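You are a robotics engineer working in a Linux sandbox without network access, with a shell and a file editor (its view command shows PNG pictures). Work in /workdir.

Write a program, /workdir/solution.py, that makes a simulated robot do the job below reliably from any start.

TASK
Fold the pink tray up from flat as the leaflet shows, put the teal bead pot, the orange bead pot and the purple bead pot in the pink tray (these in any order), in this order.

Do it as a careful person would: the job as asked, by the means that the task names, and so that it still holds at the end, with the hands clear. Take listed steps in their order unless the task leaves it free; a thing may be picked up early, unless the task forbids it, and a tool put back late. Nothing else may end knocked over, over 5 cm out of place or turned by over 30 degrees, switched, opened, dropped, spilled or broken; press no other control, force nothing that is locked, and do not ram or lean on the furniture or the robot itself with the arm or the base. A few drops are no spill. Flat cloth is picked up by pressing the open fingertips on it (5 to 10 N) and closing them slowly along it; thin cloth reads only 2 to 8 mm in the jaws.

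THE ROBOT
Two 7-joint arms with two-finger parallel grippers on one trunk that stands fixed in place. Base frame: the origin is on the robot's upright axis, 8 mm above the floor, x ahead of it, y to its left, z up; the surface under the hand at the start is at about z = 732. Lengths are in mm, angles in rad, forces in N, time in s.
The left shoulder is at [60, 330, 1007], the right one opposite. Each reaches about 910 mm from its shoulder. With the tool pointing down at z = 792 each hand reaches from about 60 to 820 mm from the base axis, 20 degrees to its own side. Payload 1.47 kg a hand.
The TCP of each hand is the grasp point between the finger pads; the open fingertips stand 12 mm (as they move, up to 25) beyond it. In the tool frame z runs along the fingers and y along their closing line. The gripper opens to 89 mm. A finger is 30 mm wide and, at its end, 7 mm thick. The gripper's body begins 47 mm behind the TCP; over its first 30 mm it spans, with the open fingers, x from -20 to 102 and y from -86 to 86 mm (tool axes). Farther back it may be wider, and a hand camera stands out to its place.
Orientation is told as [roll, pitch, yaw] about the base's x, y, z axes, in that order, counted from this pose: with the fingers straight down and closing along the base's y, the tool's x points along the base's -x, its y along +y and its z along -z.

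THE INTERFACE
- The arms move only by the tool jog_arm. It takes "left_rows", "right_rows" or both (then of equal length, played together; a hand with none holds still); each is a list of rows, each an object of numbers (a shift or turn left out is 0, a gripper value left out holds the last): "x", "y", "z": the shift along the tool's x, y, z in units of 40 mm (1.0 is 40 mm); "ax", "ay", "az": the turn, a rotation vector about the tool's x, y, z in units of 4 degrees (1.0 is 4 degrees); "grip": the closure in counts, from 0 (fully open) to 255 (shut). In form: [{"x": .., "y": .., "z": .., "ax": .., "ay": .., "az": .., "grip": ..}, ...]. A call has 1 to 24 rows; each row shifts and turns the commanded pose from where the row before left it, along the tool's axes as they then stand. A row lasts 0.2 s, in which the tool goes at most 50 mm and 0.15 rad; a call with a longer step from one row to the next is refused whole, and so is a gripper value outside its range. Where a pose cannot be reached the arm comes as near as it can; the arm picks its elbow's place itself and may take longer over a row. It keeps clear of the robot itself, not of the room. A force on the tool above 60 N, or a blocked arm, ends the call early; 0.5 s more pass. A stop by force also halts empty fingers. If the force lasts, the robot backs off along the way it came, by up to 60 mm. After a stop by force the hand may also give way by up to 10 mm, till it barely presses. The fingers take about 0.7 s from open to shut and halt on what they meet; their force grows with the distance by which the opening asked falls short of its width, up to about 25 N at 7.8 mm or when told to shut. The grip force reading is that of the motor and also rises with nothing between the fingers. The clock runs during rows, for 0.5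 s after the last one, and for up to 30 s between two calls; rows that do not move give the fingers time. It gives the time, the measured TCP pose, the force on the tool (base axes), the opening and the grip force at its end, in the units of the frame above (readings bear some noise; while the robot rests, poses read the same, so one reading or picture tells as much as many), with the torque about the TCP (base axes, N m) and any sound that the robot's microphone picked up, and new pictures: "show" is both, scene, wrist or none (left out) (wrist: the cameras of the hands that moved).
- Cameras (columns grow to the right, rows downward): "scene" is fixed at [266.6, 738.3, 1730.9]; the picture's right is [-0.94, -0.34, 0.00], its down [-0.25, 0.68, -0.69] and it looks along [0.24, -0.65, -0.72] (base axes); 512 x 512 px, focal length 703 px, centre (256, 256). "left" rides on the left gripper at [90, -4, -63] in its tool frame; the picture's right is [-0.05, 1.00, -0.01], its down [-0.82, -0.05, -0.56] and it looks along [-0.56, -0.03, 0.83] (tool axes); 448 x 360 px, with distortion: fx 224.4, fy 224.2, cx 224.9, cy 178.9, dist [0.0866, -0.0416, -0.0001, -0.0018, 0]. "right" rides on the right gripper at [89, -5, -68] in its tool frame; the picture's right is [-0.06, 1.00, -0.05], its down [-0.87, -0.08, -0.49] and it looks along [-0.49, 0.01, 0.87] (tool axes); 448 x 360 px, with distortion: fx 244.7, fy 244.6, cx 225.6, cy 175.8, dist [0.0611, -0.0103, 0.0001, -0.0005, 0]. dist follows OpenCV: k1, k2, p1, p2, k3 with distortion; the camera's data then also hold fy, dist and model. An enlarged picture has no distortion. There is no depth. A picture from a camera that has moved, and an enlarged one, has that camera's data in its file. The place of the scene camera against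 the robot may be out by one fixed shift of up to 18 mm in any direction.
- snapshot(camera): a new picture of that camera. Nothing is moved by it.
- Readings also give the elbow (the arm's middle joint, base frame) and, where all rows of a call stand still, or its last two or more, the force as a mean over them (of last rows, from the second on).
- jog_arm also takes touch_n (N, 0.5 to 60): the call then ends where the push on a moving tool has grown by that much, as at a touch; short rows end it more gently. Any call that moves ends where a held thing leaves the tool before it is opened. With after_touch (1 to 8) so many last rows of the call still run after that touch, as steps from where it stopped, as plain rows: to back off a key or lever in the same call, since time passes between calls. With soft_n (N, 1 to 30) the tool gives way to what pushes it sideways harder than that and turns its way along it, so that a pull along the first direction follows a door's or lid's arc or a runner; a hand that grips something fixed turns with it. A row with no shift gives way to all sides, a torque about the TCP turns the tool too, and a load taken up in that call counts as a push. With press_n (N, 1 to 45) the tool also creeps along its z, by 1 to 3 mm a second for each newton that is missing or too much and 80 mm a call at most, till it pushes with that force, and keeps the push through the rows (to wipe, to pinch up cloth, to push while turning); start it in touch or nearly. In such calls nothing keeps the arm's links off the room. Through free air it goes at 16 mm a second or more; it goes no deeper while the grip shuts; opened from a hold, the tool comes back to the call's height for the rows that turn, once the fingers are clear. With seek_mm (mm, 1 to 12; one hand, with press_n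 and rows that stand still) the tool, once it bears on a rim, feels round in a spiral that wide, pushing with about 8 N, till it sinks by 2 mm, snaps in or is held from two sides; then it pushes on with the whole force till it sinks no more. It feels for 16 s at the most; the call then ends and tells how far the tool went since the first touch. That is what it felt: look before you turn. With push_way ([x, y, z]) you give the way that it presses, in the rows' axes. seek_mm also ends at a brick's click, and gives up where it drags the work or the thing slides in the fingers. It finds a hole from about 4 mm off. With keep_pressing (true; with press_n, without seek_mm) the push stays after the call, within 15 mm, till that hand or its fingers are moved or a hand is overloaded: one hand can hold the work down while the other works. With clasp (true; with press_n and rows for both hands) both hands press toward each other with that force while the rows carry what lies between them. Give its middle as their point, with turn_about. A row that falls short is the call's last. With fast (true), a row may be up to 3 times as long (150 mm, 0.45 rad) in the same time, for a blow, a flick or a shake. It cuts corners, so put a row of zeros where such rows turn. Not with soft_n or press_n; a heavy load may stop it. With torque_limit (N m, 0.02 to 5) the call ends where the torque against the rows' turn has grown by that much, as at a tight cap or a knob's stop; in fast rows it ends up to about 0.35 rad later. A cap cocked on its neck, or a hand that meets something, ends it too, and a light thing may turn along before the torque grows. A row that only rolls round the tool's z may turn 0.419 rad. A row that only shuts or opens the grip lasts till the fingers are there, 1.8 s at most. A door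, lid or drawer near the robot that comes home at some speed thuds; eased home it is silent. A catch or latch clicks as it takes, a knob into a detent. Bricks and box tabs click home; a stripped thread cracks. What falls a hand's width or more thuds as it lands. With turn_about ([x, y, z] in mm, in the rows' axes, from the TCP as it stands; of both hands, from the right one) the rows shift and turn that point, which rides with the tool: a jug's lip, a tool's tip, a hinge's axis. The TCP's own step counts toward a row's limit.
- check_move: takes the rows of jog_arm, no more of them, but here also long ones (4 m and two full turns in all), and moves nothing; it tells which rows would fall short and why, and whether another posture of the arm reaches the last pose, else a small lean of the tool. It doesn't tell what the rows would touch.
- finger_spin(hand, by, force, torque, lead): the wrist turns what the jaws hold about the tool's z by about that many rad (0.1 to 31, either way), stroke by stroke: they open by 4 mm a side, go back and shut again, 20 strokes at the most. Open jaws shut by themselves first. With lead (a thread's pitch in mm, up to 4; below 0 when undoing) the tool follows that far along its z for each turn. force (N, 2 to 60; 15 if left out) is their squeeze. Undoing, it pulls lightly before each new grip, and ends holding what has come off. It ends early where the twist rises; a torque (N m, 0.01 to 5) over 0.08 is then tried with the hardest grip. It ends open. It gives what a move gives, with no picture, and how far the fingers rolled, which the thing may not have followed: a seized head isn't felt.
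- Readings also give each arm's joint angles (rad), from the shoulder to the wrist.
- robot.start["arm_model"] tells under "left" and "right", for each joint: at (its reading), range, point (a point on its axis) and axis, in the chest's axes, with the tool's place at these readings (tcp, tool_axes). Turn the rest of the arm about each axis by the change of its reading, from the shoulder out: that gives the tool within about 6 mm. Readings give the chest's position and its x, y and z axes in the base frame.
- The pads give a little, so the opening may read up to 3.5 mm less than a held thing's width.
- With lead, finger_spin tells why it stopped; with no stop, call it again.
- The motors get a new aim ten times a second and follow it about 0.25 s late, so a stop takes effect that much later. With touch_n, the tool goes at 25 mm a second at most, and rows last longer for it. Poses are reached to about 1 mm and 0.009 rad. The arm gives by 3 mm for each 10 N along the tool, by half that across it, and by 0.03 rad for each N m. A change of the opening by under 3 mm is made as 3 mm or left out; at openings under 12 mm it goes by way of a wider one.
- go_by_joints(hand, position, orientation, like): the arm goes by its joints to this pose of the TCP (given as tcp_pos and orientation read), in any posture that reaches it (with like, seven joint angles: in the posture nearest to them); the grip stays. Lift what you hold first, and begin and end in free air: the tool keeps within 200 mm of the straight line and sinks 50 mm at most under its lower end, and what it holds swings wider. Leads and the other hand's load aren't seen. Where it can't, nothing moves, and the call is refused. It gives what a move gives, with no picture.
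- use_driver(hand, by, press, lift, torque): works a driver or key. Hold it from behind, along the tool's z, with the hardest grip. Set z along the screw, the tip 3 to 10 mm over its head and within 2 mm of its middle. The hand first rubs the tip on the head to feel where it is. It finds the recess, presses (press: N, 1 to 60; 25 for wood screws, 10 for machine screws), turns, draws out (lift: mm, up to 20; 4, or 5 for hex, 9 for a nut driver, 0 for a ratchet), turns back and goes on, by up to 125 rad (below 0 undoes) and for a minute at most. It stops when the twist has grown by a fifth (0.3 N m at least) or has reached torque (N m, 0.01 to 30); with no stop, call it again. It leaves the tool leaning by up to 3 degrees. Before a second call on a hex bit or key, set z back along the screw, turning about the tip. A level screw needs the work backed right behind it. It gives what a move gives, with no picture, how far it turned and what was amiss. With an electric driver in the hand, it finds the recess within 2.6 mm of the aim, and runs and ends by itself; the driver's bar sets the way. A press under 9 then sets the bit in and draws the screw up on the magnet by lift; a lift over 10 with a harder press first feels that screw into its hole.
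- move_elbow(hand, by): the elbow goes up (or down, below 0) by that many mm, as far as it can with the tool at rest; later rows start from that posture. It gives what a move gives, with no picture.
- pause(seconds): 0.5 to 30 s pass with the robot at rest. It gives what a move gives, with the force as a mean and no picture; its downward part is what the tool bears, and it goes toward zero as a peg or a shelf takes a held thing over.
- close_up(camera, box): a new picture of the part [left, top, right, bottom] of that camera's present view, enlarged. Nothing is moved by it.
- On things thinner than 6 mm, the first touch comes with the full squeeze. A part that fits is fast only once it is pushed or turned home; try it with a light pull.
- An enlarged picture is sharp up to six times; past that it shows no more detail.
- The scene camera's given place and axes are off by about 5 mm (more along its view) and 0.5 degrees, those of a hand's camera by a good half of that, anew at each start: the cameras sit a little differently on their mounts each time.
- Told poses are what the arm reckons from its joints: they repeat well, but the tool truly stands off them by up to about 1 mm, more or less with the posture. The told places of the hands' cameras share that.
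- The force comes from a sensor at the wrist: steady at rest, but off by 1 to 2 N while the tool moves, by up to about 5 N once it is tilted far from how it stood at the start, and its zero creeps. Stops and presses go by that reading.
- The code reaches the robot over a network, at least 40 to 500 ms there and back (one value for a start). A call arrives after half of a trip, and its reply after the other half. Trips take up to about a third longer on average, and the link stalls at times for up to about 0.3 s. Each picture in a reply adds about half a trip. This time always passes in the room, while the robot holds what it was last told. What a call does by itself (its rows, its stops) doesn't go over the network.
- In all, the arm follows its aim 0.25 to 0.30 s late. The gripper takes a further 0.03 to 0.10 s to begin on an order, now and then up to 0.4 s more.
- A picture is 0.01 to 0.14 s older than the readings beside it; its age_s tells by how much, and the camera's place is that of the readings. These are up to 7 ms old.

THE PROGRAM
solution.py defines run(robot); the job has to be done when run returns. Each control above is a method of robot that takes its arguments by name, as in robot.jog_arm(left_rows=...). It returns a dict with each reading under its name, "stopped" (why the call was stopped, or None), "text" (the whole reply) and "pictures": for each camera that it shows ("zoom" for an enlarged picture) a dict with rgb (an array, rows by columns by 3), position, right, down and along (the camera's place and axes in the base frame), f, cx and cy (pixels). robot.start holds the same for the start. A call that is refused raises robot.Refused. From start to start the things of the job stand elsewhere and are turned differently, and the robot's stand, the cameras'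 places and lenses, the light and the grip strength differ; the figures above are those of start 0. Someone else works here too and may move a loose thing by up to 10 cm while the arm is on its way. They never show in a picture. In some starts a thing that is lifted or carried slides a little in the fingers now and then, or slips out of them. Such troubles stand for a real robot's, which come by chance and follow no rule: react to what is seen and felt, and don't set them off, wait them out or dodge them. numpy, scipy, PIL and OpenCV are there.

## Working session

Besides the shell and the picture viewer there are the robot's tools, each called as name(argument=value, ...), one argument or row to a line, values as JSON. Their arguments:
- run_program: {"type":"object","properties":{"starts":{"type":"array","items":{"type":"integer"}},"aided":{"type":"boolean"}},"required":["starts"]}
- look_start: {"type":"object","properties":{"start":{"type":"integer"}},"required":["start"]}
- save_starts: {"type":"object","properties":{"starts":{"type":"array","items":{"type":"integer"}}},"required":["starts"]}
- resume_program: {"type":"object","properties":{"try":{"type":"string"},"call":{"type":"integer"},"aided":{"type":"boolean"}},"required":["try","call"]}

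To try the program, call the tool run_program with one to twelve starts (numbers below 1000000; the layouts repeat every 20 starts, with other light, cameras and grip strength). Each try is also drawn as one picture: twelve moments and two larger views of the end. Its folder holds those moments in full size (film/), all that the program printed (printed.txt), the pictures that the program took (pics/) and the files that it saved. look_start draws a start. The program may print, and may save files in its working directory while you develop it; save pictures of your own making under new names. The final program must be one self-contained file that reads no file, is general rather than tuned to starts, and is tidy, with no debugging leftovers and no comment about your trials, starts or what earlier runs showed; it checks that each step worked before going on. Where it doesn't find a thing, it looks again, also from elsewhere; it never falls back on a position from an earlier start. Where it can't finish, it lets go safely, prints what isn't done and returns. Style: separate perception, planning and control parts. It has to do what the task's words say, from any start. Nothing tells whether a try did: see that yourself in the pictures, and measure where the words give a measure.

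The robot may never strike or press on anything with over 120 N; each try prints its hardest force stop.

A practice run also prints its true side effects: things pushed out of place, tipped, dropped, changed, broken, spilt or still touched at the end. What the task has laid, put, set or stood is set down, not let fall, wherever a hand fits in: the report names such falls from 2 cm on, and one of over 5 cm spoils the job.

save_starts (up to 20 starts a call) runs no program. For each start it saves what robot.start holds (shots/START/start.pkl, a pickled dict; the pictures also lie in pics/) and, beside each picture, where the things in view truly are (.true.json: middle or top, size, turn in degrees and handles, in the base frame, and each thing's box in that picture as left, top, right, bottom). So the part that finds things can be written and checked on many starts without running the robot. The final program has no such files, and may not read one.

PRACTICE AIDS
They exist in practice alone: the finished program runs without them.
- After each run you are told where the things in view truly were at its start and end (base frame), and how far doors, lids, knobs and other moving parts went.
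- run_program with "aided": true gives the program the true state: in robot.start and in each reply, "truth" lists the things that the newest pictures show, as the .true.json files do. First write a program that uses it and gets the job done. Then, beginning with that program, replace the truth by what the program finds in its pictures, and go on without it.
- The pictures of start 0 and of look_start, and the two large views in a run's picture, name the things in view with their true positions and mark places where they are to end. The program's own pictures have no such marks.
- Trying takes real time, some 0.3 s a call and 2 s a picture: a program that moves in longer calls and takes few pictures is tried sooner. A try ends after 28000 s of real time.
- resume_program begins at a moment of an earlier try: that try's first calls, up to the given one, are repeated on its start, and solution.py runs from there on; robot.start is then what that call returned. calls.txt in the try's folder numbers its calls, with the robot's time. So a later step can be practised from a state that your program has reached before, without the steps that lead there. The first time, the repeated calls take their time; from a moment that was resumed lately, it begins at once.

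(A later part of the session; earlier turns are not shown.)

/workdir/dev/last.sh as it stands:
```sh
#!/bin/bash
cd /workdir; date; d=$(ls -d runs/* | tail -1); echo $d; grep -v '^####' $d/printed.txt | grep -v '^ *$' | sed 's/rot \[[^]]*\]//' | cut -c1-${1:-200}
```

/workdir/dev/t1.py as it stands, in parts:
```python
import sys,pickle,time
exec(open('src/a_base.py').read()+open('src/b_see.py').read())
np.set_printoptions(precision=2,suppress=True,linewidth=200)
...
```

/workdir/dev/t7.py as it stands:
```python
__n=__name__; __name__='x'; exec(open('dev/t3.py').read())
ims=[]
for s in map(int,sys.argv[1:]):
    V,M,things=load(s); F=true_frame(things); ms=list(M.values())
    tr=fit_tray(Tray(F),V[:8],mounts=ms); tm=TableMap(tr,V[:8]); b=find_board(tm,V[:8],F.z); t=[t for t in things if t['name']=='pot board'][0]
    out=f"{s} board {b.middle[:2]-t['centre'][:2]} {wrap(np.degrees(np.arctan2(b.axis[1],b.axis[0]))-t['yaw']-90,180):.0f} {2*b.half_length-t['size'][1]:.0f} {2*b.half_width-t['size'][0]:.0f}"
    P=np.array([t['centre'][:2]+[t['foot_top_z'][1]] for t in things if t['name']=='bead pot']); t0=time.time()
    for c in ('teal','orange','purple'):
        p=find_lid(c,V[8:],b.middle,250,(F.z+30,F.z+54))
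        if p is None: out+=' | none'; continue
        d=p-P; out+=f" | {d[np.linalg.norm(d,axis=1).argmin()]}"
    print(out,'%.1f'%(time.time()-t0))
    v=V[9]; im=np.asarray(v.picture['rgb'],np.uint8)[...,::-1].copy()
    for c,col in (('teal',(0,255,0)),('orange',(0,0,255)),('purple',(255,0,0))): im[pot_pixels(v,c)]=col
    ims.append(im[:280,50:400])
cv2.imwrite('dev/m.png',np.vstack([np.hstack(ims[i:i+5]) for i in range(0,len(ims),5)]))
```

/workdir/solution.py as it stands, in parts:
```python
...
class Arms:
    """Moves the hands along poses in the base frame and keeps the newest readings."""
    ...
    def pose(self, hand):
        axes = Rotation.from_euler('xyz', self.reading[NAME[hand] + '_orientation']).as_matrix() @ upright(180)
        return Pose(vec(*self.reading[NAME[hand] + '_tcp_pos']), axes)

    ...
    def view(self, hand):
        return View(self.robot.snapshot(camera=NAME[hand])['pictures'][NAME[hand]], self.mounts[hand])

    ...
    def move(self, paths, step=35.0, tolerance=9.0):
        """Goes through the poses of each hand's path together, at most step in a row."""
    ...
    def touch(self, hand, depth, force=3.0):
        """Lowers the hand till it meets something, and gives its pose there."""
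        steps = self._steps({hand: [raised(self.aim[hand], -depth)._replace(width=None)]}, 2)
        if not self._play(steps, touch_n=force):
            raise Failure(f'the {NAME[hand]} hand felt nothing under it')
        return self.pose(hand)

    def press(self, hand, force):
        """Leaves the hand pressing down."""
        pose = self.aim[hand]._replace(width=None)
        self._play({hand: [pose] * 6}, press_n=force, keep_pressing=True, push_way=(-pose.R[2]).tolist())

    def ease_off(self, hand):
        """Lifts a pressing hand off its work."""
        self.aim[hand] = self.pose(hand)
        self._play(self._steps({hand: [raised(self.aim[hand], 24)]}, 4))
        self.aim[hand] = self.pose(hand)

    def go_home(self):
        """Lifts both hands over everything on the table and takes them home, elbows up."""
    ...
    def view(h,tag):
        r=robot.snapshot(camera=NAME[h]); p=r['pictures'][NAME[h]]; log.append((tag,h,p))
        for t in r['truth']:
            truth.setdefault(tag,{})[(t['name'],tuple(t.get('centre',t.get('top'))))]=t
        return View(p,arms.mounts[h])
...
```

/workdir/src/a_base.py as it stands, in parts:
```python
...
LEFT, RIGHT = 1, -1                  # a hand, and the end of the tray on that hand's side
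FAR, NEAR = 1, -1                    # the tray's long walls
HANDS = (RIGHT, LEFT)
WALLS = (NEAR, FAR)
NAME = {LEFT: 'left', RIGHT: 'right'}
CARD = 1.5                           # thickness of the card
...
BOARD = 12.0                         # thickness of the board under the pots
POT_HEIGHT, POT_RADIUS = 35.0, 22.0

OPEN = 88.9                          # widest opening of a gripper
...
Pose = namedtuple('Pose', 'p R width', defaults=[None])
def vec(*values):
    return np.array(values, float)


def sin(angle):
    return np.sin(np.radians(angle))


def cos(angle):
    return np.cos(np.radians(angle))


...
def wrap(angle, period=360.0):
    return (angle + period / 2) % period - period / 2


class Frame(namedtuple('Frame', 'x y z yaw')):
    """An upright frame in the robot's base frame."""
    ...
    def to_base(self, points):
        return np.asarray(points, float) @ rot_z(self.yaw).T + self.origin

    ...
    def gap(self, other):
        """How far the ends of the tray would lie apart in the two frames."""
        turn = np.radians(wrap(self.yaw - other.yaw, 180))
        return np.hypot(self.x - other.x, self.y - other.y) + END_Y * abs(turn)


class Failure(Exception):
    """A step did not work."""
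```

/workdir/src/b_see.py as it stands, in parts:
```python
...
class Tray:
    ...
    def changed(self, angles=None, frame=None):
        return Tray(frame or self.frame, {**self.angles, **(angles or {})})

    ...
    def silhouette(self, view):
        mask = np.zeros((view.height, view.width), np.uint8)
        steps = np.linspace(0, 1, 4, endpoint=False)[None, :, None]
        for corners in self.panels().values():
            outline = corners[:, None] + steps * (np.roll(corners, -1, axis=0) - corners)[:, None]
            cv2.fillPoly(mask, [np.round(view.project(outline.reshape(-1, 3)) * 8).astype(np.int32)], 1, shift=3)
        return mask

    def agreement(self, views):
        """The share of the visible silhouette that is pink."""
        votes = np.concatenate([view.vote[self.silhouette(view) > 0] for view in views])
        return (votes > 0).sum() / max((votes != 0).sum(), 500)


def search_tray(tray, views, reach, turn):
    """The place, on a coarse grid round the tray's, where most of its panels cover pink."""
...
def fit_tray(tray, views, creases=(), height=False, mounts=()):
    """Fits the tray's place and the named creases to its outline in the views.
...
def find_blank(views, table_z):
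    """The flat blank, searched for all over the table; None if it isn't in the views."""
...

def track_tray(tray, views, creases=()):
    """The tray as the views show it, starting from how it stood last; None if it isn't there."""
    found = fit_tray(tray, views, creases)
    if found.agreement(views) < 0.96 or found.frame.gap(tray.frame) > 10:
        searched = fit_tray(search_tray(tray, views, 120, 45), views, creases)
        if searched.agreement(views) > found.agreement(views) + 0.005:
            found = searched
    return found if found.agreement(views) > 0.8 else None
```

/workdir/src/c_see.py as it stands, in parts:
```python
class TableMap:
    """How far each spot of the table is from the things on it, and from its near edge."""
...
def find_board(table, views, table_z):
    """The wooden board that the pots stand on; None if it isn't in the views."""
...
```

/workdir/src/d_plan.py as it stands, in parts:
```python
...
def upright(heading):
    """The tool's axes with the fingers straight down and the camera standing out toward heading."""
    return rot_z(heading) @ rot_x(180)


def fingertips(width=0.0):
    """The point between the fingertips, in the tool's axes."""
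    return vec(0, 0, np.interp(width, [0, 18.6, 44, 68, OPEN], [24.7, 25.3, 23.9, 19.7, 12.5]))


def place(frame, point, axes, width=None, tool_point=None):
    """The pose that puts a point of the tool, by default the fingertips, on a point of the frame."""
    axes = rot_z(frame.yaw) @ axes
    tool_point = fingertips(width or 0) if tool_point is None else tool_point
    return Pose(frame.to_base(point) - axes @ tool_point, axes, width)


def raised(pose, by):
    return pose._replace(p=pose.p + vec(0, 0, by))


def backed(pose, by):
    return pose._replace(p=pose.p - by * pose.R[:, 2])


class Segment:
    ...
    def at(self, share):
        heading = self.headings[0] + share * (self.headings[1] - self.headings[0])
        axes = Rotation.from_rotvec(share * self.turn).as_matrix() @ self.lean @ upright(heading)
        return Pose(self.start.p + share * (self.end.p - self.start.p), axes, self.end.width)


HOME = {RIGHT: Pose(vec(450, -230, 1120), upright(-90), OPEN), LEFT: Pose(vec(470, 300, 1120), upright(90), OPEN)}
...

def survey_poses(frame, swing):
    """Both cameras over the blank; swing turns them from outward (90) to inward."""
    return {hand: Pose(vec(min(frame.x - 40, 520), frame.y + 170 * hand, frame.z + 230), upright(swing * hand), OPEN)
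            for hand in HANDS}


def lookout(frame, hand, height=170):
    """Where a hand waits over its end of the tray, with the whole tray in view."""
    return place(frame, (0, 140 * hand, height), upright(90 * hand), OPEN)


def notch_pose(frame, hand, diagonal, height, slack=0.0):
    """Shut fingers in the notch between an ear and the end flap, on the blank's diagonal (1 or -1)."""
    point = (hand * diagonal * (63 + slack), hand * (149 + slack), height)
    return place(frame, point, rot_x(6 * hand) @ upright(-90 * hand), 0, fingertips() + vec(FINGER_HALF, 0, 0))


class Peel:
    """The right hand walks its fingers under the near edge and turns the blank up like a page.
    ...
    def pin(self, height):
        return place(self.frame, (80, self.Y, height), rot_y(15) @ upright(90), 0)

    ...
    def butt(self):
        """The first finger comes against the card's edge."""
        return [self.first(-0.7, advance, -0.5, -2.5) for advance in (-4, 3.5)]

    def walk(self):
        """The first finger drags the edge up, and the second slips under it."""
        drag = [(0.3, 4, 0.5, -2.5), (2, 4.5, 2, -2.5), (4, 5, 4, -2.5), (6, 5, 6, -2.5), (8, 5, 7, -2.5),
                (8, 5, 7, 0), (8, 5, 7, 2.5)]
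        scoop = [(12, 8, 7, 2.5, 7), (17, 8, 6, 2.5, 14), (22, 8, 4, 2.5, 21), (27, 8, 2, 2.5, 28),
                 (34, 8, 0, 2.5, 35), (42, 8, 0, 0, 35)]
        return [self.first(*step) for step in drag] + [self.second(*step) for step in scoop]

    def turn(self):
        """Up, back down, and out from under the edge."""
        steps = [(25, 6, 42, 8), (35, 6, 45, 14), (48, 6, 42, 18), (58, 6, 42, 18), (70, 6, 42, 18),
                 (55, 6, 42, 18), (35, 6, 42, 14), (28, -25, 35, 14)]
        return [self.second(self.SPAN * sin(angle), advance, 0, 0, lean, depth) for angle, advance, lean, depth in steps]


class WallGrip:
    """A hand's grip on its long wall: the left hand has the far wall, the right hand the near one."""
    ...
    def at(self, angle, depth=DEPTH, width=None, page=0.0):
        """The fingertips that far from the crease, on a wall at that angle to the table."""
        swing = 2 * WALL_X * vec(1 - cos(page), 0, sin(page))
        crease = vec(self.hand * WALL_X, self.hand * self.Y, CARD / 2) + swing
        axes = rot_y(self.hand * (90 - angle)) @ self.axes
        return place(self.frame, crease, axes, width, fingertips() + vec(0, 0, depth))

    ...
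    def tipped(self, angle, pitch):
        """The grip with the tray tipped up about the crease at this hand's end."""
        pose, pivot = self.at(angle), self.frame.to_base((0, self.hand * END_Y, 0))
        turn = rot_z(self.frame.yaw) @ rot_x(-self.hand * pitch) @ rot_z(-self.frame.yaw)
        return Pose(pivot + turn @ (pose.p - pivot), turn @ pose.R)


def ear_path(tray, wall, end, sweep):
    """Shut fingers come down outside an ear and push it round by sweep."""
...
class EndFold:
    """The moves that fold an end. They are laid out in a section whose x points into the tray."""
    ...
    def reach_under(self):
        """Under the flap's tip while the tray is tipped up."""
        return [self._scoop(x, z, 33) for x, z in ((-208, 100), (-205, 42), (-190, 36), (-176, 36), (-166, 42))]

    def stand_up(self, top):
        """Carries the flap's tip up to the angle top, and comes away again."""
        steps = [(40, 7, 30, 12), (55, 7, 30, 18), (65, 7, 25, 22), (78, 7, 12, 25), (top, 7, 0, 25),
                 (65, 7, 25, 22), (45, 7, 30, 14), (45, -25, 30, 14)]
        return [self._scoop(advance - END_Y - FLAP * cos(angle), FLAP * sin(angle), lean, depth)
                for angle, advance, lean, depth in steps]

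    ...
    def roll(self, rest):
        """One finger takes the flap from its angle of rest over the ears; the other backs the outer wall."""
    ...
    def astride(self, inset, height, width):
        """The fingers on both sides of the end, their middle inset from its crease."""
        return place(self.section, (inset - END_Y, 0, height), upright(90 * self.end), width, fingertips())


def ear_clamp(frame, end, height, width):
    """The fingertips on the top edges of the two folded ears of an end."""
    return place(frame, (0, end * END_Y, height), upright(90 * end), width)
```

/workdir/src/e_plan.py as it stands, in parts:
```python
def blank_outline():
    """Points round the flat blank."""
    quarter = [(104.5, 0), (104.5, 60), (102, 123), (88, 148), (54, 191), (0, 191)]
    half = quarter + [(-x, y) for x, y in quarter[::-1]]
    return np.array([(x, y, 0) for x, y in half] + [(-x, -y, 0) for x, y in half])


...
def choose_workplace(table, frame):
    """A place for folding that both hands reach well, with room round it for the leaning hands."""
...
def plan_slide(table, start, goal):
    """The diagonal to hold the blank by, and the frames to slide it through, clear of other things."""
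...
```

```bash
cd /workdir; sed -i 's/pot_pixels(v,c)/label_tint(v,c)[1]/' dev/t7.py; python3 dev/t7.py 100 101 102 103 104 105 106 107 108 109 | sed 's/board[^|]*//'
```

```text
100 | [-0.3  0.3  5.2] | [-0.3  1.9  5.2] | [1.4 2.7 5.2] 0.4
101 | [-0.4 -0.4  2.1] | [-0.1  4.1  8.2] | [-0.9  7.9  8.2] 0.5
102 | [-2.1  4.1  4.6] | [-0.2  5.2  9.2] | [0.1 0.3 0.8] 0.4
103 | [1.3 0.8 4.2] | [0.1 2.4 4.2] | [ 0.  -0.7 -0.5] 0.5
104 | [0.4 2.7 2.1] | [0.3 4.  5.2] | [-3.1  3.8  5.2] 0.4
105 | [ 0.9 -0.2  2. ] | [0.5 3.7 8.2] | [-2.8  5.9  8.2] 0.5
106 | [ 0.4 -0.3  1.7] | [  0.7  -7.  -12.2] | [1.8 3.3 4. ] 0.5
107 | [-0.6 -0.   3. ] | [-0.9  2.2  4.2] | [-1.   3.4  4.2] 0.5
108 | [-0.6  0.4  4.8] | [-0.3  2.8  5.2] | [-0.1  4.1  5.2] 0.5
109 | [-0.6  0.4  2.6] | [0.2 3.1 5.2] | [1.1 4.5 3.9] 0.4
```

```bash
cd /workdir; python3 - <<'E'
s=open('src/b_see.py').read()
s=s[:s.index('def track_tray')]
s+='''def search_angle(tray, views, crease):
    """The angle of a crease at which the tray covers the most pink; in doubt, the one it has."""
    def score(angle):
        option = tray.changed({crease: angle})
        return sum(view.vote[option.silhouette(view) > 0].sum() for view in views) - 1.5 * abs(angle - tray[crease])
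    return tray.changed({crease: max([tray[crease], *range(0, 91, 6)], key=score)})


def track_tray(tray, views, creases=()):
    """The tray as the views show it, starting from how it stood last; None if it isn't there."""
    def fit(guess):
        guess = fit_tray(guess, views)
        for crease in creases:
            guess = search_angle(guess, views, crease)
        return fit_tray(guess, views, creases)

    found = fit(tray)
    if found.agreement(views) < 0.96 or found.frame.gap(tray.frame) > 10:
        searched = fit(search_tray(tray, views, 120, 45))
        if searched.agreement(views) > found.agreement(views) + 0.01:
            found = searched
    return found if found.agreement(views) > 0.7 else None

'''
open('src/b_see.py','w').write(s)
s=open('src/d_plan.py').read()
old=s[s.index('def survey_poses'):s.index('def lookout')]
s=s.replace(old,'''def survey_poses(frame, swing):
    """Both cameras over the blank; swing turns them from outward (90) through forward (0)."""
    x = min(frame.x - 30 + 110 * cos(swing), 590)
    return {hand: Pose(vec(x, frame.y + (150 + 20 * sin(swing)) * hand, frame.z + 250), upright(swing * hand), OPEN)
            for hand in HANDS}


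''')
open('src/d_plan.py','w').write(s)
s=open('src/e_plan.py').read()
s+='''
def pull_from_under(board, frame):
    """Where the blank is clear of the board when it is drawn out along it; None if it is clear now."""
    across = np.cross((0, 0, 1), board.axis)
    flaps = [(x, y, 0) for x in range(-56, 57, 8) for y in (-193, -170, -147, 147, 170, 193)]
    offsets = frame.to_base(np.vstack([flaps, blank_outline()])) - board.middle
    depth = board.half_length - np.abs(offsets @ board.axis)
    under = (depth > 0) & (np.abs(offsets @ across) < board.half_width - 3)
    if not under.any():
        return None
    way = board.axis * np.sign((frame.origin - board.middle) @ board.axis)
    return Frame(*(frame.origin + (depth[under].max() + 15) * way), frame.yaw)


def pot_heading(lid, others):
    """The hand's heading for a pot, at which the fingers come down well away from other pots."""
    def room(heading):
        fingers = [lid + upright(heading) @ vec(x, y, 0) for x in (-15, 0, 15) for y in (-42, 42)]
        return min([np.linalg.norm((finger - other)[:2]) for finger in fingers for other in others] + [40])
    return max((90, 105, 120, 135, 75, 60), key=room)


def pot_pose(lid, heading, height, width=None):
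    """The fingertips that high over the middle of a pot's lid."""
    return place(Frame(*lid, 0), (0, 0, height), upright(heading), width, fingertips(2 * POT_RADIUS))

'''
open('src/e_plan.py','w').write(s)
E
cat > src/g_job.py <<'E'

class Job:
    """The steps of the job, each of which checks that it worked."""
    TABLE_GUESS = 735.0              # only starts the search; the table's height is then felt
    HOLD_ANGLE = 86.0

    def __init__(self, robot):
        self.arms = Arms(robot)
        self.tray = self.table = self.board = None
        self.holds = {}

    # ---- looking ----

    def travel(self, goals):
        self.arms.travel(goals, self.tray.frame.z + 150)

    def observe(self, hands, creases=()):
        """Updates the tray from what these hands see; if need be they look again from higher up."""
        for height in (None, 200, 280):
            if height:
                self.travel({hand: lookout(self.tray.frame, hand, height) for hand in hands})
            tray = track_tray(self.tray, [self.arms.view(hand) for hand in hands], creases)
            if tray:
                self.tray = tray
                return
        raise Failure('the tray is not to be seen')

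    def look(self, hands, creases=()):
        self.travel({hand: lookout(self.tray.frame, hand) for hand in hands})
        self.observe(hands, creases)

    def approach(self, poses_for):
        """Brings the hands to their poses at the tray, following it if it is moved meanwhile."""
        for _ in range(4):
            frame = self.tray.frame
            goals = poses_for(frame)
            self.travel(goals)
            self.observe(list(goals))
            if frame.gap(self.tray.frame) < 8:
                self.travel(poses_for(self.tray.frame))
                return self.tray.frame
        raise Failure('the tray does not stay in one place')

    def expect(self, angles):
        self.tray = self.tray.changed(angles)

    def feel_level(self, hand, pose, depth, force=3.0):
        """Lowers the hand from the pose onto what is under it, and tells how far down that was."""
        self.arms.move({hand: [pose]}, step=15)
        return pose.p[2] - self.arms.touch(hand, depth, force).p[2]

    def find_work(self):
        """Finds the blank and feels the table's height through it."""
        self.arms.go_home()
        for shift in ((0, 0, 0), (100, 60, -40), (-80, -60, 0)):
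            self.arms.travel({hand: HOME[hand]._replace(p=HOME[hand].p + shift) for hand in HANDS})
            self.tray = find_blank([self.arms.view(hand) for hand in HANDS], self.TABLE_GUESS)
            if self.tray:
                break
        else:
            raise Failure('the flat tray is not to be seen')
        frame = self.approach(lambda frame: {LEFT: place(frame._replace(yaw=0), (0, 0, 90), upright(90), 0)})
        drop = self.feel_level(LEFT, place(frame._replace(yaw=0), (0, 0, 25), upright(90), 0), 56)
        self.tray = self.tray.changed(frame=frame._replace(z=frame.z + 25 - drop - CARD))
        self.survey()

    def survey(self):
        """Calibrates the cameras on the blank, and maps the table round it."""
        for _ in range(3):
            views = []
            for swing in (90, 35, -20):
                self.travel(survey_poses(self.tray.frame, swing))
                views += [self.arms.view(hand) for hand in HANDS]
            first, last = (track_tray(self.tray, pair) for pair in (views[:2], views[-2:]))
            self.tray = last or self.tray
            if first and last and first.frame.gap(last.frame) < 12:
                break
        else:
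            raise Failure('the flat tray could not be measured')
        self.tray = fit_tray(self.tray, views, mounts=list(self.arms.mounts.values()))
        self.table = TableMap(self.tray, views)
        self.board = find_board(self.table, views, self.tray.frame.z)

    # ---- making room ----

    def slide_blank(self, plan):
        """Slides the blank by two opposite notches; plan gives their diagonal and the way from a frame."""
        def hover(frame):
            diagonal = plan(frame)[0]
            return {hand: notch_pose(frame, hand, diagonal, 70, 5) for hand in HANDS}

        start = self.approach(hover)
        diagonal, frames = plan(start)
        level = {hand: 6 - self.feel_level(hand, notch_pose(start, hand, diagonal, 6, 5), 14) - 1 for hand in HANDS}
        way = [start] + [Frame(*values) for leg in zip([start] + frames, frames) for values in np.linspace(*leg, 9)[1:]]
        self.arms.move({hand: [notch_pose(frame, hand, diagonal, level[hand]) for frame in way] for hand in HANDS}, step=8)
        self.arms.move({hand: [notch_pose(way[-1], hand, diagonal, level[hand] + lift, 5) for lift in (0, 8, 60)]
                        for hand in HANDS})
        self.tray = self.tray.changed(frame=way[-1])
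        self.look(HANDS)

    def place_blank(self):
        """Brings the blank to where there is room to fold it."""
        goal = choose_workplace(self.table, self.tray.frame)

        def plan(frame):
            clear = self.board and pull_from_under(self.board, frame)
            return (plan_slide(self.table, frame, clear)[0], [clear]) if clear else plan_slide(self.table, frame, goal)

        for _ in range(4):
            if self.tray.frame.gap(goal) < 14:
                return
            self.slide_blank(plan)
        raise Failure('the flat tray could not be slid to a free place')

    # ---- long walls ----

    def turn_page(self):
        """Creases the far wall a little, which leaves the near wall in the air."""
        start = self.tray.frame
        peel = Peel(self.approach(lambda frame: {LEFT: Peel(frame).pin(50), RIGHT: Peel(frame).first(50, -8)}))
        if start.gap(peel.frame) > 14:
            return
        self.feel_level(LEFT, peel.pin(9), 16)
        self.arms.press(LEFT, 4)
        level = 6 - self.feel_level(RIGHT, peel.first(6, -8), 14)
        peel = Peel(peel.frame._replace(z=peel.frame.z + level))
        self.arms.move({RIGHT: peel.butt()}, step=2)
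        self.arms.move({RIGHT: peel.walk()})
        self.arms.press(LEFT, 15)
        self.arms.move({RIGHT: peel.turn()}, step=12)
        self.expect({'page': 31})
        self.travel({RIGHT: lookout(self.tray.frame, RIGHT, 200)})
        self.observe([RIGHT], ['page'])
        if self.tray['page'] < 18:
            self.arms.ease_off(LEFT)

    def grip_wall(self, hand, grip, path):
        """Follows the path onto the hand's wall and shuts on it; tells whether card is in the jaws."""
        self.travel({hand: path[0]})
        self.arms.move({hand: path[1:]}, step=12)
        if 0.8 < self.arms.grip(hand, 0) < 5:
            self.holds[hand] = grip
            return True
        self.arms.grip(hand, path[0].width)
        self.arms.move({hand: path[::-1]})
        return False

    def let_go(self, hand):
        self.holds.pop(hand, None)
        self.arms.grip(hand, 34)
        self.arms.move({hand: [backed(self.arms.aim[hand], 60)]}, step=20)

    def crease_wall(self, hand, start):
        grip = self.holds[hand]
        self.arms.move({hand: grip.swing(start, 136) + grip.swing(136, self.HOLD_ANGLE)})
        self.expect({('wall', hand): self.HOLD_ANGLE})

    def take_wall(self, hand, creasing=False):
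        """Takes the tray by this hand's wall; then the other hand lets go. Gives the wall's angle."""
        for _ in range(3):
            self.look([hand], [('wall', hand)])
            grip, angle = WallGrip(self.tray.frame, hand, creasing), self.tray['wall', hand]
            if self.grip_wall(hand, grip, grip.approach(angle, 60, 30)):
                break
        else:
            raise Failure(f'the {NAME[hand]} hand could not grip a long wall')
        self.expect({('wall', hand): max(angle, 60)})
        if -hand in self.holds:
            self.let_go(-hand)
            self.expect({('wall', -hand): 74})
            self.travel({-hand: lookout(self.tray.frame, -hand)})
        return max(angle, 60)

    def fold_long_walls(self):
        for _ in range(5):
            self.place_blank()
            self.turn_page()
            if self.tray['page'] >= 18:
                break
        else:
            raise Failure('the edge of the flat tray could not be lifted')
        page = self.tray['page']
        grip = WallGrip(self.tray.frame, RIGHT, True)
        if not self.grip_wall(RIGHT, grip, grip.approach(page, 50, 44, page)):
            raise Failure('the right hand could not grip a long wall')
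        self.arms.ease_off(LEFT)
        self.travel({LEFT: lookout(self.tray.frame, LEFT)})
        self.arms.move({RIGHT: [grip.at(90 - 40 * share, page=page * share) for share in (0.66, 0.33, 0)]}, step=10)
        self.expect({'page': 0, ('wall', FAR): page})
        self.crease_wall(RIGHT, 90)
        self.crease_wall(LEFT, self.take_wall(LEFT, creasing=True))

    # ---- ears and ends ----

    def hold(self, hand):
        if hand not in self.holds:
            angle = self.take_wall(hand)
            self.arms.move({hand: self.holds[hand].swing(angle, self.HOLD_ANGLE)})
            self.expect({('wall', hand): self.HOLD_ANGLE})

    def fold_ears(self, end):
        self.hold(-end)
        ears = [('ear', wall, end) for wall in WALLS]
        for _ in range(4):
            self.look([end], [('wall', end), *ears])
            open_ears = [ear for ear in ears if self.tray[ear] < 55]
            if not open_ears:
                return
            for ear in open_ears:
                path = ear_path(self.tray, *ear[1:], 158)
                self.arms.travel({end: raised(path[0], 50)})
                self.arms.move({end: path + path[:-9:-1] + [raised(path[-8], 50)]}, step=15)
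                self.expect({ear: 83})
        raise Failure(f'an ear at the {NAME[end]} end does not stay folded')

    def raise_end(self, end):
        self.hold(-end)
        grip = self.holds[-end]
        for _ in range(4):
            self.look([end], [('outer', end)])
            if self.tray['outer', end] > 28:
                return
            fold = EndFold(self.tray.frame, end)
            self.travel({end: fold.reach_under()[0]})
            self.arms.move({-end: [grip.tipped(self.HOLD_ANGLE, pitch) for pitch in (3, 6, 9, 12.5)]})
            self.arms.move({end: fold.reach_under()[1:]}, step=12)
            self.arms.move({-end: [grip.tipped(self.HOLD_ANGLE, pitch) for pitch in (10, 8, 6, 4, 2, 0)]})
            self.arms.move({end: fold.stand_up(90)}, step=12)
            self.expect({('outer', end): 42})
        raise Failure(f'the {NAME[end]} end could not be raised')

    def clamp_ears(self, end):
        """Holds the tray down by the ears of an end and draws them together, which squares the long walls."""
        for hand in list(self.holds):
            self.let_go(hand)
        self.look(HANDS, [('wall', wall) for wall in WALLS])
        frame = self.approach(lambda frame: {end: ear_clamp(frame, end, 95, OPEN)})
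        level = 60 - self.feel_level(end, ear_clamp(frame, end, 60, OPEN), 22, 2)
        steps = ((1, OPEN), (2.5, 80), (4, 72), (6, 64), (8, 56), (9.5, 56), (11, 56))
        self.arms.move({end: [ear_clamp(frame, end, level - drop, width) for drop, width in steps for _ in range(2)]})
        self.expect({('wall', wall): 90 for wall in WALLS})

    def roll_end(self, end):
        """Rolls the end over its ears and squeezes the tabs home; the hand stays shut on it."""
        self.look([end], [('outer', end)])
        fold = EndFold(self.tray.frame, end)
        path = fold.roll(self.tray['outer', end])
        self.travel({end: path[0]})
        self.arms.move({end: path[1:-7]}, step=9)
        self.arms.move({end: path[-7:]}, step=4)
        self.arms.move({end: [fold.astride(5.7, 12, 0)]}, step=2)
        for _ in range(3):
            self.arms.grip(end, 18)
            self.arms.move({end: [fold.astride(7, 4.5, 18)]}, step=3)
            self.arms.move({end: [fold.astride(inset, 4.5, 0) for inset in (6, 5, 4, 4)]})
            if 4 < self.arms.grip(end, 0) < 7.5:
                self.expect({('outer', end): 90, ('roll', end): 90, **{('ear', wall, end): 90 for wall in WALLS}})
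                return
        raise Failure(f'the tabs of the {NAME[end]} end do not go home')

    def close_ends(self):
        self.clamp_ears(LEFT)
        self.roll_end(RIGHT)
        self.arms.ease_off(LEFT)
        self.roll_end(LEFT)
        for hand in HANDS:
            self.arms.grip(hand, 45)
        self.look(HANDS, [('outer', end) for end in HANDS])
        if min(self.tray['outer', end] for end in HANDS) < 80:
            raise Failure('an end sprang open again')

    # ---- pots ----

    def sight_pots(self, colours, near, reach, heading=90):
        """The lids of those pots that are found round near, from two views."""
        table_z, views = self.tray.frame.z, []
        spot = vec(*near[:2], table_z + BOARD + POT_HEIGHT)
        for offset, height in ((170, 200), (30, 230)) if reach > 150 else ((120, 100), (0, 60)):
            self.travel({RIGHT: pot_pose(spot + vec(0, offset, 0), heading, height, 68)})
            views.append(self.arms.view(RIGHT))
        lids = {colour: find_lid(colour, views, near, reach, (table_z + 30, table_z + 54)) for colour in colours}
        return {colour: lid for colour, lid in lids.items() if lid is not None}

    def pack_pots(self):
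        self.travel({LEFT: HOME[LEFT]._replace(p=HOME[LEFT].p + vec(0, 200, 0))})
        lids = self.sight_pots(COLOURS, self.board.middle, 260)
        for colour, slot in zip(sorted(lids, key=lambda colour: -lids[colour][1]), (55, 0, -55)):
            others = [lid for name, lid in lids.items() if name != colour]
            heading = pot_heading(lids[colour], others)
            lid = self.sight_pots([colour], lids[colour], 130, heading)[colour]
            self.note('lid', colour, lid)
            self.travel({RIGHT: pot_pose(lid, heading, 15, 68)})
            self.arms.move({RIGHT: [pot_pose(lid, heading, -24, 68)]}, step=15)
            width = self.arms.grip(RIGHT, 0)
            self.note('width', width)
            frame = self.tray.frame
            goal = frame.to_base((0, slot, CARD + POT_HEIGHT))
            self.arms.travel({RIGHT: pot_pose(goal, 90 + frame.yaw, 62)})
            self.note('drop', self.feel_level(RIGHT, pot_pose(goal, 90 + frame.yaw, 10), 24))
            self.arms.grip(RIGHT, width + 16)
            self.arms.move({RIGHT: [raised(self.arms.aim[RIGHT], 70)]}, step=20)
            lids[colour] = goal
        self.travel({RIGHT: lookout(self.tray.frame, RIGHT, 220)})

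    def note(self, *values):
        pass

    def steps(self):
        return [('find the flat tray', self.find_work),
                ('fold up the long walls', self.fold_long_walls),
                ('fold in the right ears', lambda: self.fold_ears(RIGHT)),
                ('fold in the left ears', lambda: self.fold_ears(LEFT)),
                ('raise the left end', lambda: self.raise_end(LEFT)),
                ('raise the right end', lambda: self.raise_end(RIGHT)),
                ('roll the ends over and lock them', self.close_ends),
                ('put the pots in', self.pack_pots)]

E
sed -i "s/^POT_HEIGHT, POT_RADIUS = 35.0, 22.0/&\nCOLOURS = ('teal', 'orange', 'purple')/" src/a_base.py
cat > dev/tail.py <<'E'

import pickle,traceback,functools
np.set_printoptions(precision=1,suppress=True,linewidth=200)
class Spy:
    def __init__(s,robot): s.r=robot; s.start=robot.start; s.Refused=robot.Refused; s.n=0; s.T={}; s.pots=[]; s.log=[]
    def __getattr__(s,k):
        def call(**kw):
            r=getattr(s.r,k)(**kw); s.n+=1
            if k=='snapshot':
                for t in r.get('truth') or []: t['n']=s.n; s.T[t['name']]=t
                s.pots=[t['centre'][:2]+[t['foot_top_z'][1]] for t in r.get('truth') or [] if t['name']=='bead pot']
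            if r.get('stopped') and 'as much as was asked' not in r['stopped']: print('  STOP',s.n,r['stopped'][:90])
            for l in r['text'].split('\n'):
                if re.search('sound|heard|click|thud',l): print('  SOUND',s.n,l[:90])
            return r
        return call
    def state(s,tray):
        t=s.T.get('pink tray')
        if not t: return ''
        F=Frame(*t['centre'][:2],tray.frame.z,t['yaw']%180-90); flip=-1 if abs(wrap(t['yaw']+90))>90 else 1
        out=[]
        for k,v in s.T.items():
            if 'now' in v and v['n']>=s.n-1 and abs(v['now'])>1.5:
                e='RL'[(1 if 'left' in k else -1)*flip>0] if 'left' in k or 'right' in k else ''
                w='nf'[(1 if 'back' in k else -1)*flip>0] if 'back' in k or 'front' in k else ''
                out.append(('e' if 'ear' in k else 'o' if 'outer' in k else 'i' if 'inner' in k else 't' if 'top' in k else 'w')+w+e+'%.0f'%v['now'])
        return f"err{(np.array(tray.frame)-F)[[0,1,3]]} "+' '.join(sorted(out))
def short(tray):
    nm=lambda k:'p' if k=='page' else k[0][0]+('nf'[k[1]>0] if k[0] in('wall','ear') else '')+('RL'[k[-1]>0] if k[0]!='wall' else '')
    return lambda cr:' '.join(nm(k)+'%.0f'%tray[k] for k in cr)
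_track=track_tray
def track_tray(tray,views,creases=()):
    r=_track(tray,views,creases); SPY.log.append(('track',SPY.n,tuple(tray.frame),tray.angles,[(v.picture,v.mount.copy()) for v in views],list(creases),dict(SPY.T)))
    print('  ',SPY.n,'see', 'NONE' if r is None else f"{np.array(r.frame)[[0,1,3]]} {r.agreement(views):.2f} {short(r)(creases)} | {SPY.state(r)}")
    return r
_lid=find_lid
def find_lid(colour,views,*a):
    r=_lid(colour,views,*a); SPY.log.append(('lid',SPY.n,colour,a,[(v.picture,v.mount.copy()) for v in views],SPY.pots))
    e=min((r-p for p in SPY.pots),key=np.linalg.norm) if r is not None and SPY.pots else ''
    print('  ',SPY.n,'lid',colour,r,e); return r
def traced(cls,name,res=False):
    f=getattr(cls,name)
    def g(self,*a,**k):
        if not res: print(SPY.n,name,*[x for x in a if isinstance(x,(int,str))])
        r=f(self,*a,**k)
        if res and (name!='grip' or a[1]==0): print('  ',SPY.n,name,a[0],np.round(r,1))
        return r
    setattr(cls,name,g)
for n in 'survey slide_blank turn_page crease_wall take_wall fold_ears raise_end clamp_ears roll_end pack_pots pack_pot'.split():
    if hasattr(Job,n): traced(Job,n)
traced(Job,'feel_level',True); traced(Arms,'grip',True)
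_run=globals().get('run')
def run(robot):
    global SPY
    SPY=Spy(robot)
    try:
        if _run: _run(SPY)
        else:
            job=Job(SPY)
            for name,step in job.steps(): step()
            print('DONE')
    except Exception as e:
        print('FAILED',SPY.n,repr(e),[f.name for f in traceback.extract_tb(e.__traceback__)][1:])
        for c in ('scene','left','right'): robot.snapshot(camera=c)
    pickle.dump(SPY.log,open('views.pkl','wb'))
    print(' '*2500)
E
cat > dev/mk.sh <<'E'
#!/bin/bash
cd /workdir; cat src/*.py dev/tail.py "$@" > solution.py; python3 -c "import solution"
E
chmod +x dev/mk.sh; dev/mk.sh
```

```text
(no output)
```

run_program(
  starts=[103],
  aided=true,
)

```text
start 103: the program ran to its end; ended at 198 s after 90 calls; force stops 0; side effects: gift tray back is still touched; picture: runs/043_start103/film.png
truly, at the start (base frame, mm): pink tray middle [485.0, 144.0, 744.0], turned -62.0 degrees; bead pot middle [470.0, -168.0, 774.0], turned 100.0 degrees; pink tray inside top [489.0, 146.0, 745.0], turned -62.0 degrees; bead pot middle [539.0, -216.0, 774.0], turned -63.0 degrees; bead pot middle [612.0, -247.0, 774.0], turned -69.0 degrees; pink tray left outer wall middle [429.0, 249.0, 744.0], turned to 0.0 degrees (shut 90.0, open 0.0); pink tray left front ear middle [359.0, 211.0, 744.0], turned to -0.0 degrees (shut 90.0, open 0.0); pink tray front wall middle [413.0, 105.0, 744.0], turned to -0.0 degrees (shut 90.0, open 0.0); pink tray left wall top middle [418.0, 271.0, 744.0], turned to -0.0 degrees (shut 90.0, open 0.0); pink tray left inner wall middle [406.0, 293.0, 744.0], turned to -0.0 degrees (shut 90.0, open 0.0); pink tray left back ear middle [500.0, 286.0, 744.0],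 turned to 0.0 degrees (shut 90.0, open 0.0); pink tray back wall middle [557.0, 182.0, 744.0], turned to -0.0 degrees (shut 90.0, open 0.0); pot board middle [535.0, -203.0, 749.0], turned -125.0 degrees; pink tray right outer wall middle [541.0, 39.0, 744.0], turned to 0.0 degrees (shut 90.0, open 0.0); pink tray right front ear middle [471.0, 1.0, 744.0], turned to -0.0 degrees (shut 90.0, open 0.0); pink tray right wall top middle [553.0, 16.0, 744.0], turned to -0.0 degrees (shut 90.0, open 0.0)
truly, at the end (base frame, mm): pink tray middle [486.0, 128.0, 744.0], turned -88.0 degrees; bead pot middle [470.0, -168.0, 774.0], turned 100.0 degrees; pink tray inside top [490.0, 128.0, 745.0], turned -88.0 degrees; bead pot middle [612.0, -247.0, 774.0], turned -69.0 degrees; pink tray left back ear middle [551.0, 249.0, 763.0], turned to 0.0 degrees (shut 90.0, open 0.0); pink tray back wall middle [556.0, 130.0, 764.0], turned to 59.0 degrees (shut 90.0, open 0.0); pink tray right front ear middle [421.0, 6.0, 763.0], turned to -0.0 degrees (shut 90.0, open 0.0); pink tray left outer wall middle [481.0, 247.0, 745.0], turned to 0.6 degrees (shut 90.0, open 0.0); pink tray right outer wall middle [490.0, 9.0, 745.0], turned to 0.7 degrees (shut 90.0, open 0.0); pink tray left wall top middle [480.0, 272.0, 745.0], turned to -0.0 degrees (shut 90.0, open 0.0); pink tray right wall top middle [491.0, -17.0, 745.0], turned to -0.0 degrees (shut 90.0, open 0.0); pink tray front wall middle [416.0, 125.0, 764.0], turned to 59.9 degrees (shut 90.0, open 0.0); pink tray left inner wall middle [479.0, 297.0, 745.0], turned to 0.0 degrees (shut 90.0, open 0.0); pink tray right inner wall middle [492.0, -41.0, 745.0], turned to -0.0 degrees (shut 90.0, open 0.0); pink tray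 right back ear middle [560.0, 12.0, 763.0], turned to 0.1 degrees (shut 90.0, open 0.0); pink tray left front ear middle [412.0, 244.0, 763.0], turned to -0.0 degrees (shut 90.0, open 0.0)
truly, parts that move: pink tray left outer wall turns from 90 (shut) to 0 (open) degrees: 0 at the start, 0 to 0.6 on the way, 0.6 at the end; pink tray left front ear turns from 90 (shut) to 0 (open) degrees: -0 at the start, -0 to -0 on the way, -0 at the end; pink tray front wall turns from 90 (shut) to 0 (open) degrees: -0 at the start, -0 to 116 on the way, 59.9 at the end; pink tray left wall top turns from 90 (shut) to 0 (open) degrees: -0 at the start, -0 to -0 on the way, -0 at the end; pink tray left inner wall turns from 90 (shut) to 0 (open) degrees: -0 at the start, -0 to -0 on the way, 0 at the end; pink tray left back ear turns from 90 (shut) to 0 (open) degrees: 0 at the start, 0 to 0 on the way, 0 at the end; pink tray back wall turns from 90 (shut) to 0 (open) degrees: -0 at the start, -0 to 59.4 on the way, 59 at the end; pink tray right outer wall turns from 90 (shut) to 0 (open) degrees: 0 at the start, 0 to 0.7 on the way, 0.7 at the end
```

```bash
cd /workdir; dev/last.sh
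```

```text
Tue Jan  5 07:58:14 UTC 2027
runs/043_start103
   9 see [489.5 125.1  30.1] 0.99  | err[  4.5 -18.9   2.1] 
   11 see [489.1 126.6  30.1] 1.00  | err[  4.1 -17.4   2.1] 
   14 feel_level 1 15.2
14 survey
   23 see [485.  139.1  26.7] 0.98  | err[-1.  -3.9 -1.3] 
   23 see [487.7 137.1  29.6] 0.98  | err[ 1.7 -5.9  1.6] 
23 slide_blank
   26 see [485.8 142.6  27.9] 0.98  | err[-0.2 -0.4 -0.1] 
   29 feel_level -1 6.7
   31 feel_level 1 6.5
   38 see [469.8 128.1   0.6] 1.00  | err[ 0.8 -0.9  0.6] 
38 turn_page
   41 see [469.4 128.1   0.7] 1.00  | err[ 0.4 -0.9  0.7] 
   44 feel_level 1 6.2
   47 feel_level -1 6.4
   54 see [478.4 125.8   1.2] 0.97 p0 | err[ 0.4 -1.2  0.2] 
55 turn_page
   58 see [475.3 128.3   1.4] 1.00  | err[ 0.3 -0.7  0.4] 
   61 feel_level 1 6.2
   64 feel_level -1 6.1
   71 see [483.6 126.3   1.9] 0.97 p28 | err[-6.4 -2.7 -0.1] wf27
   75 grip -1 2.1
78 crease_wall -1 90
80 take_wall 1
   82 see [487.8 128.2   2. ] 0.97 wf43 | err[ 3.8  0.2 -0. ] wf28 wn91
   85 grip 1 2.1
FAILED 87 Failure('the right hand fell short of its goal') ['fold_long_walls', 'g', 'take_wall', 'let_go', 'move']
```

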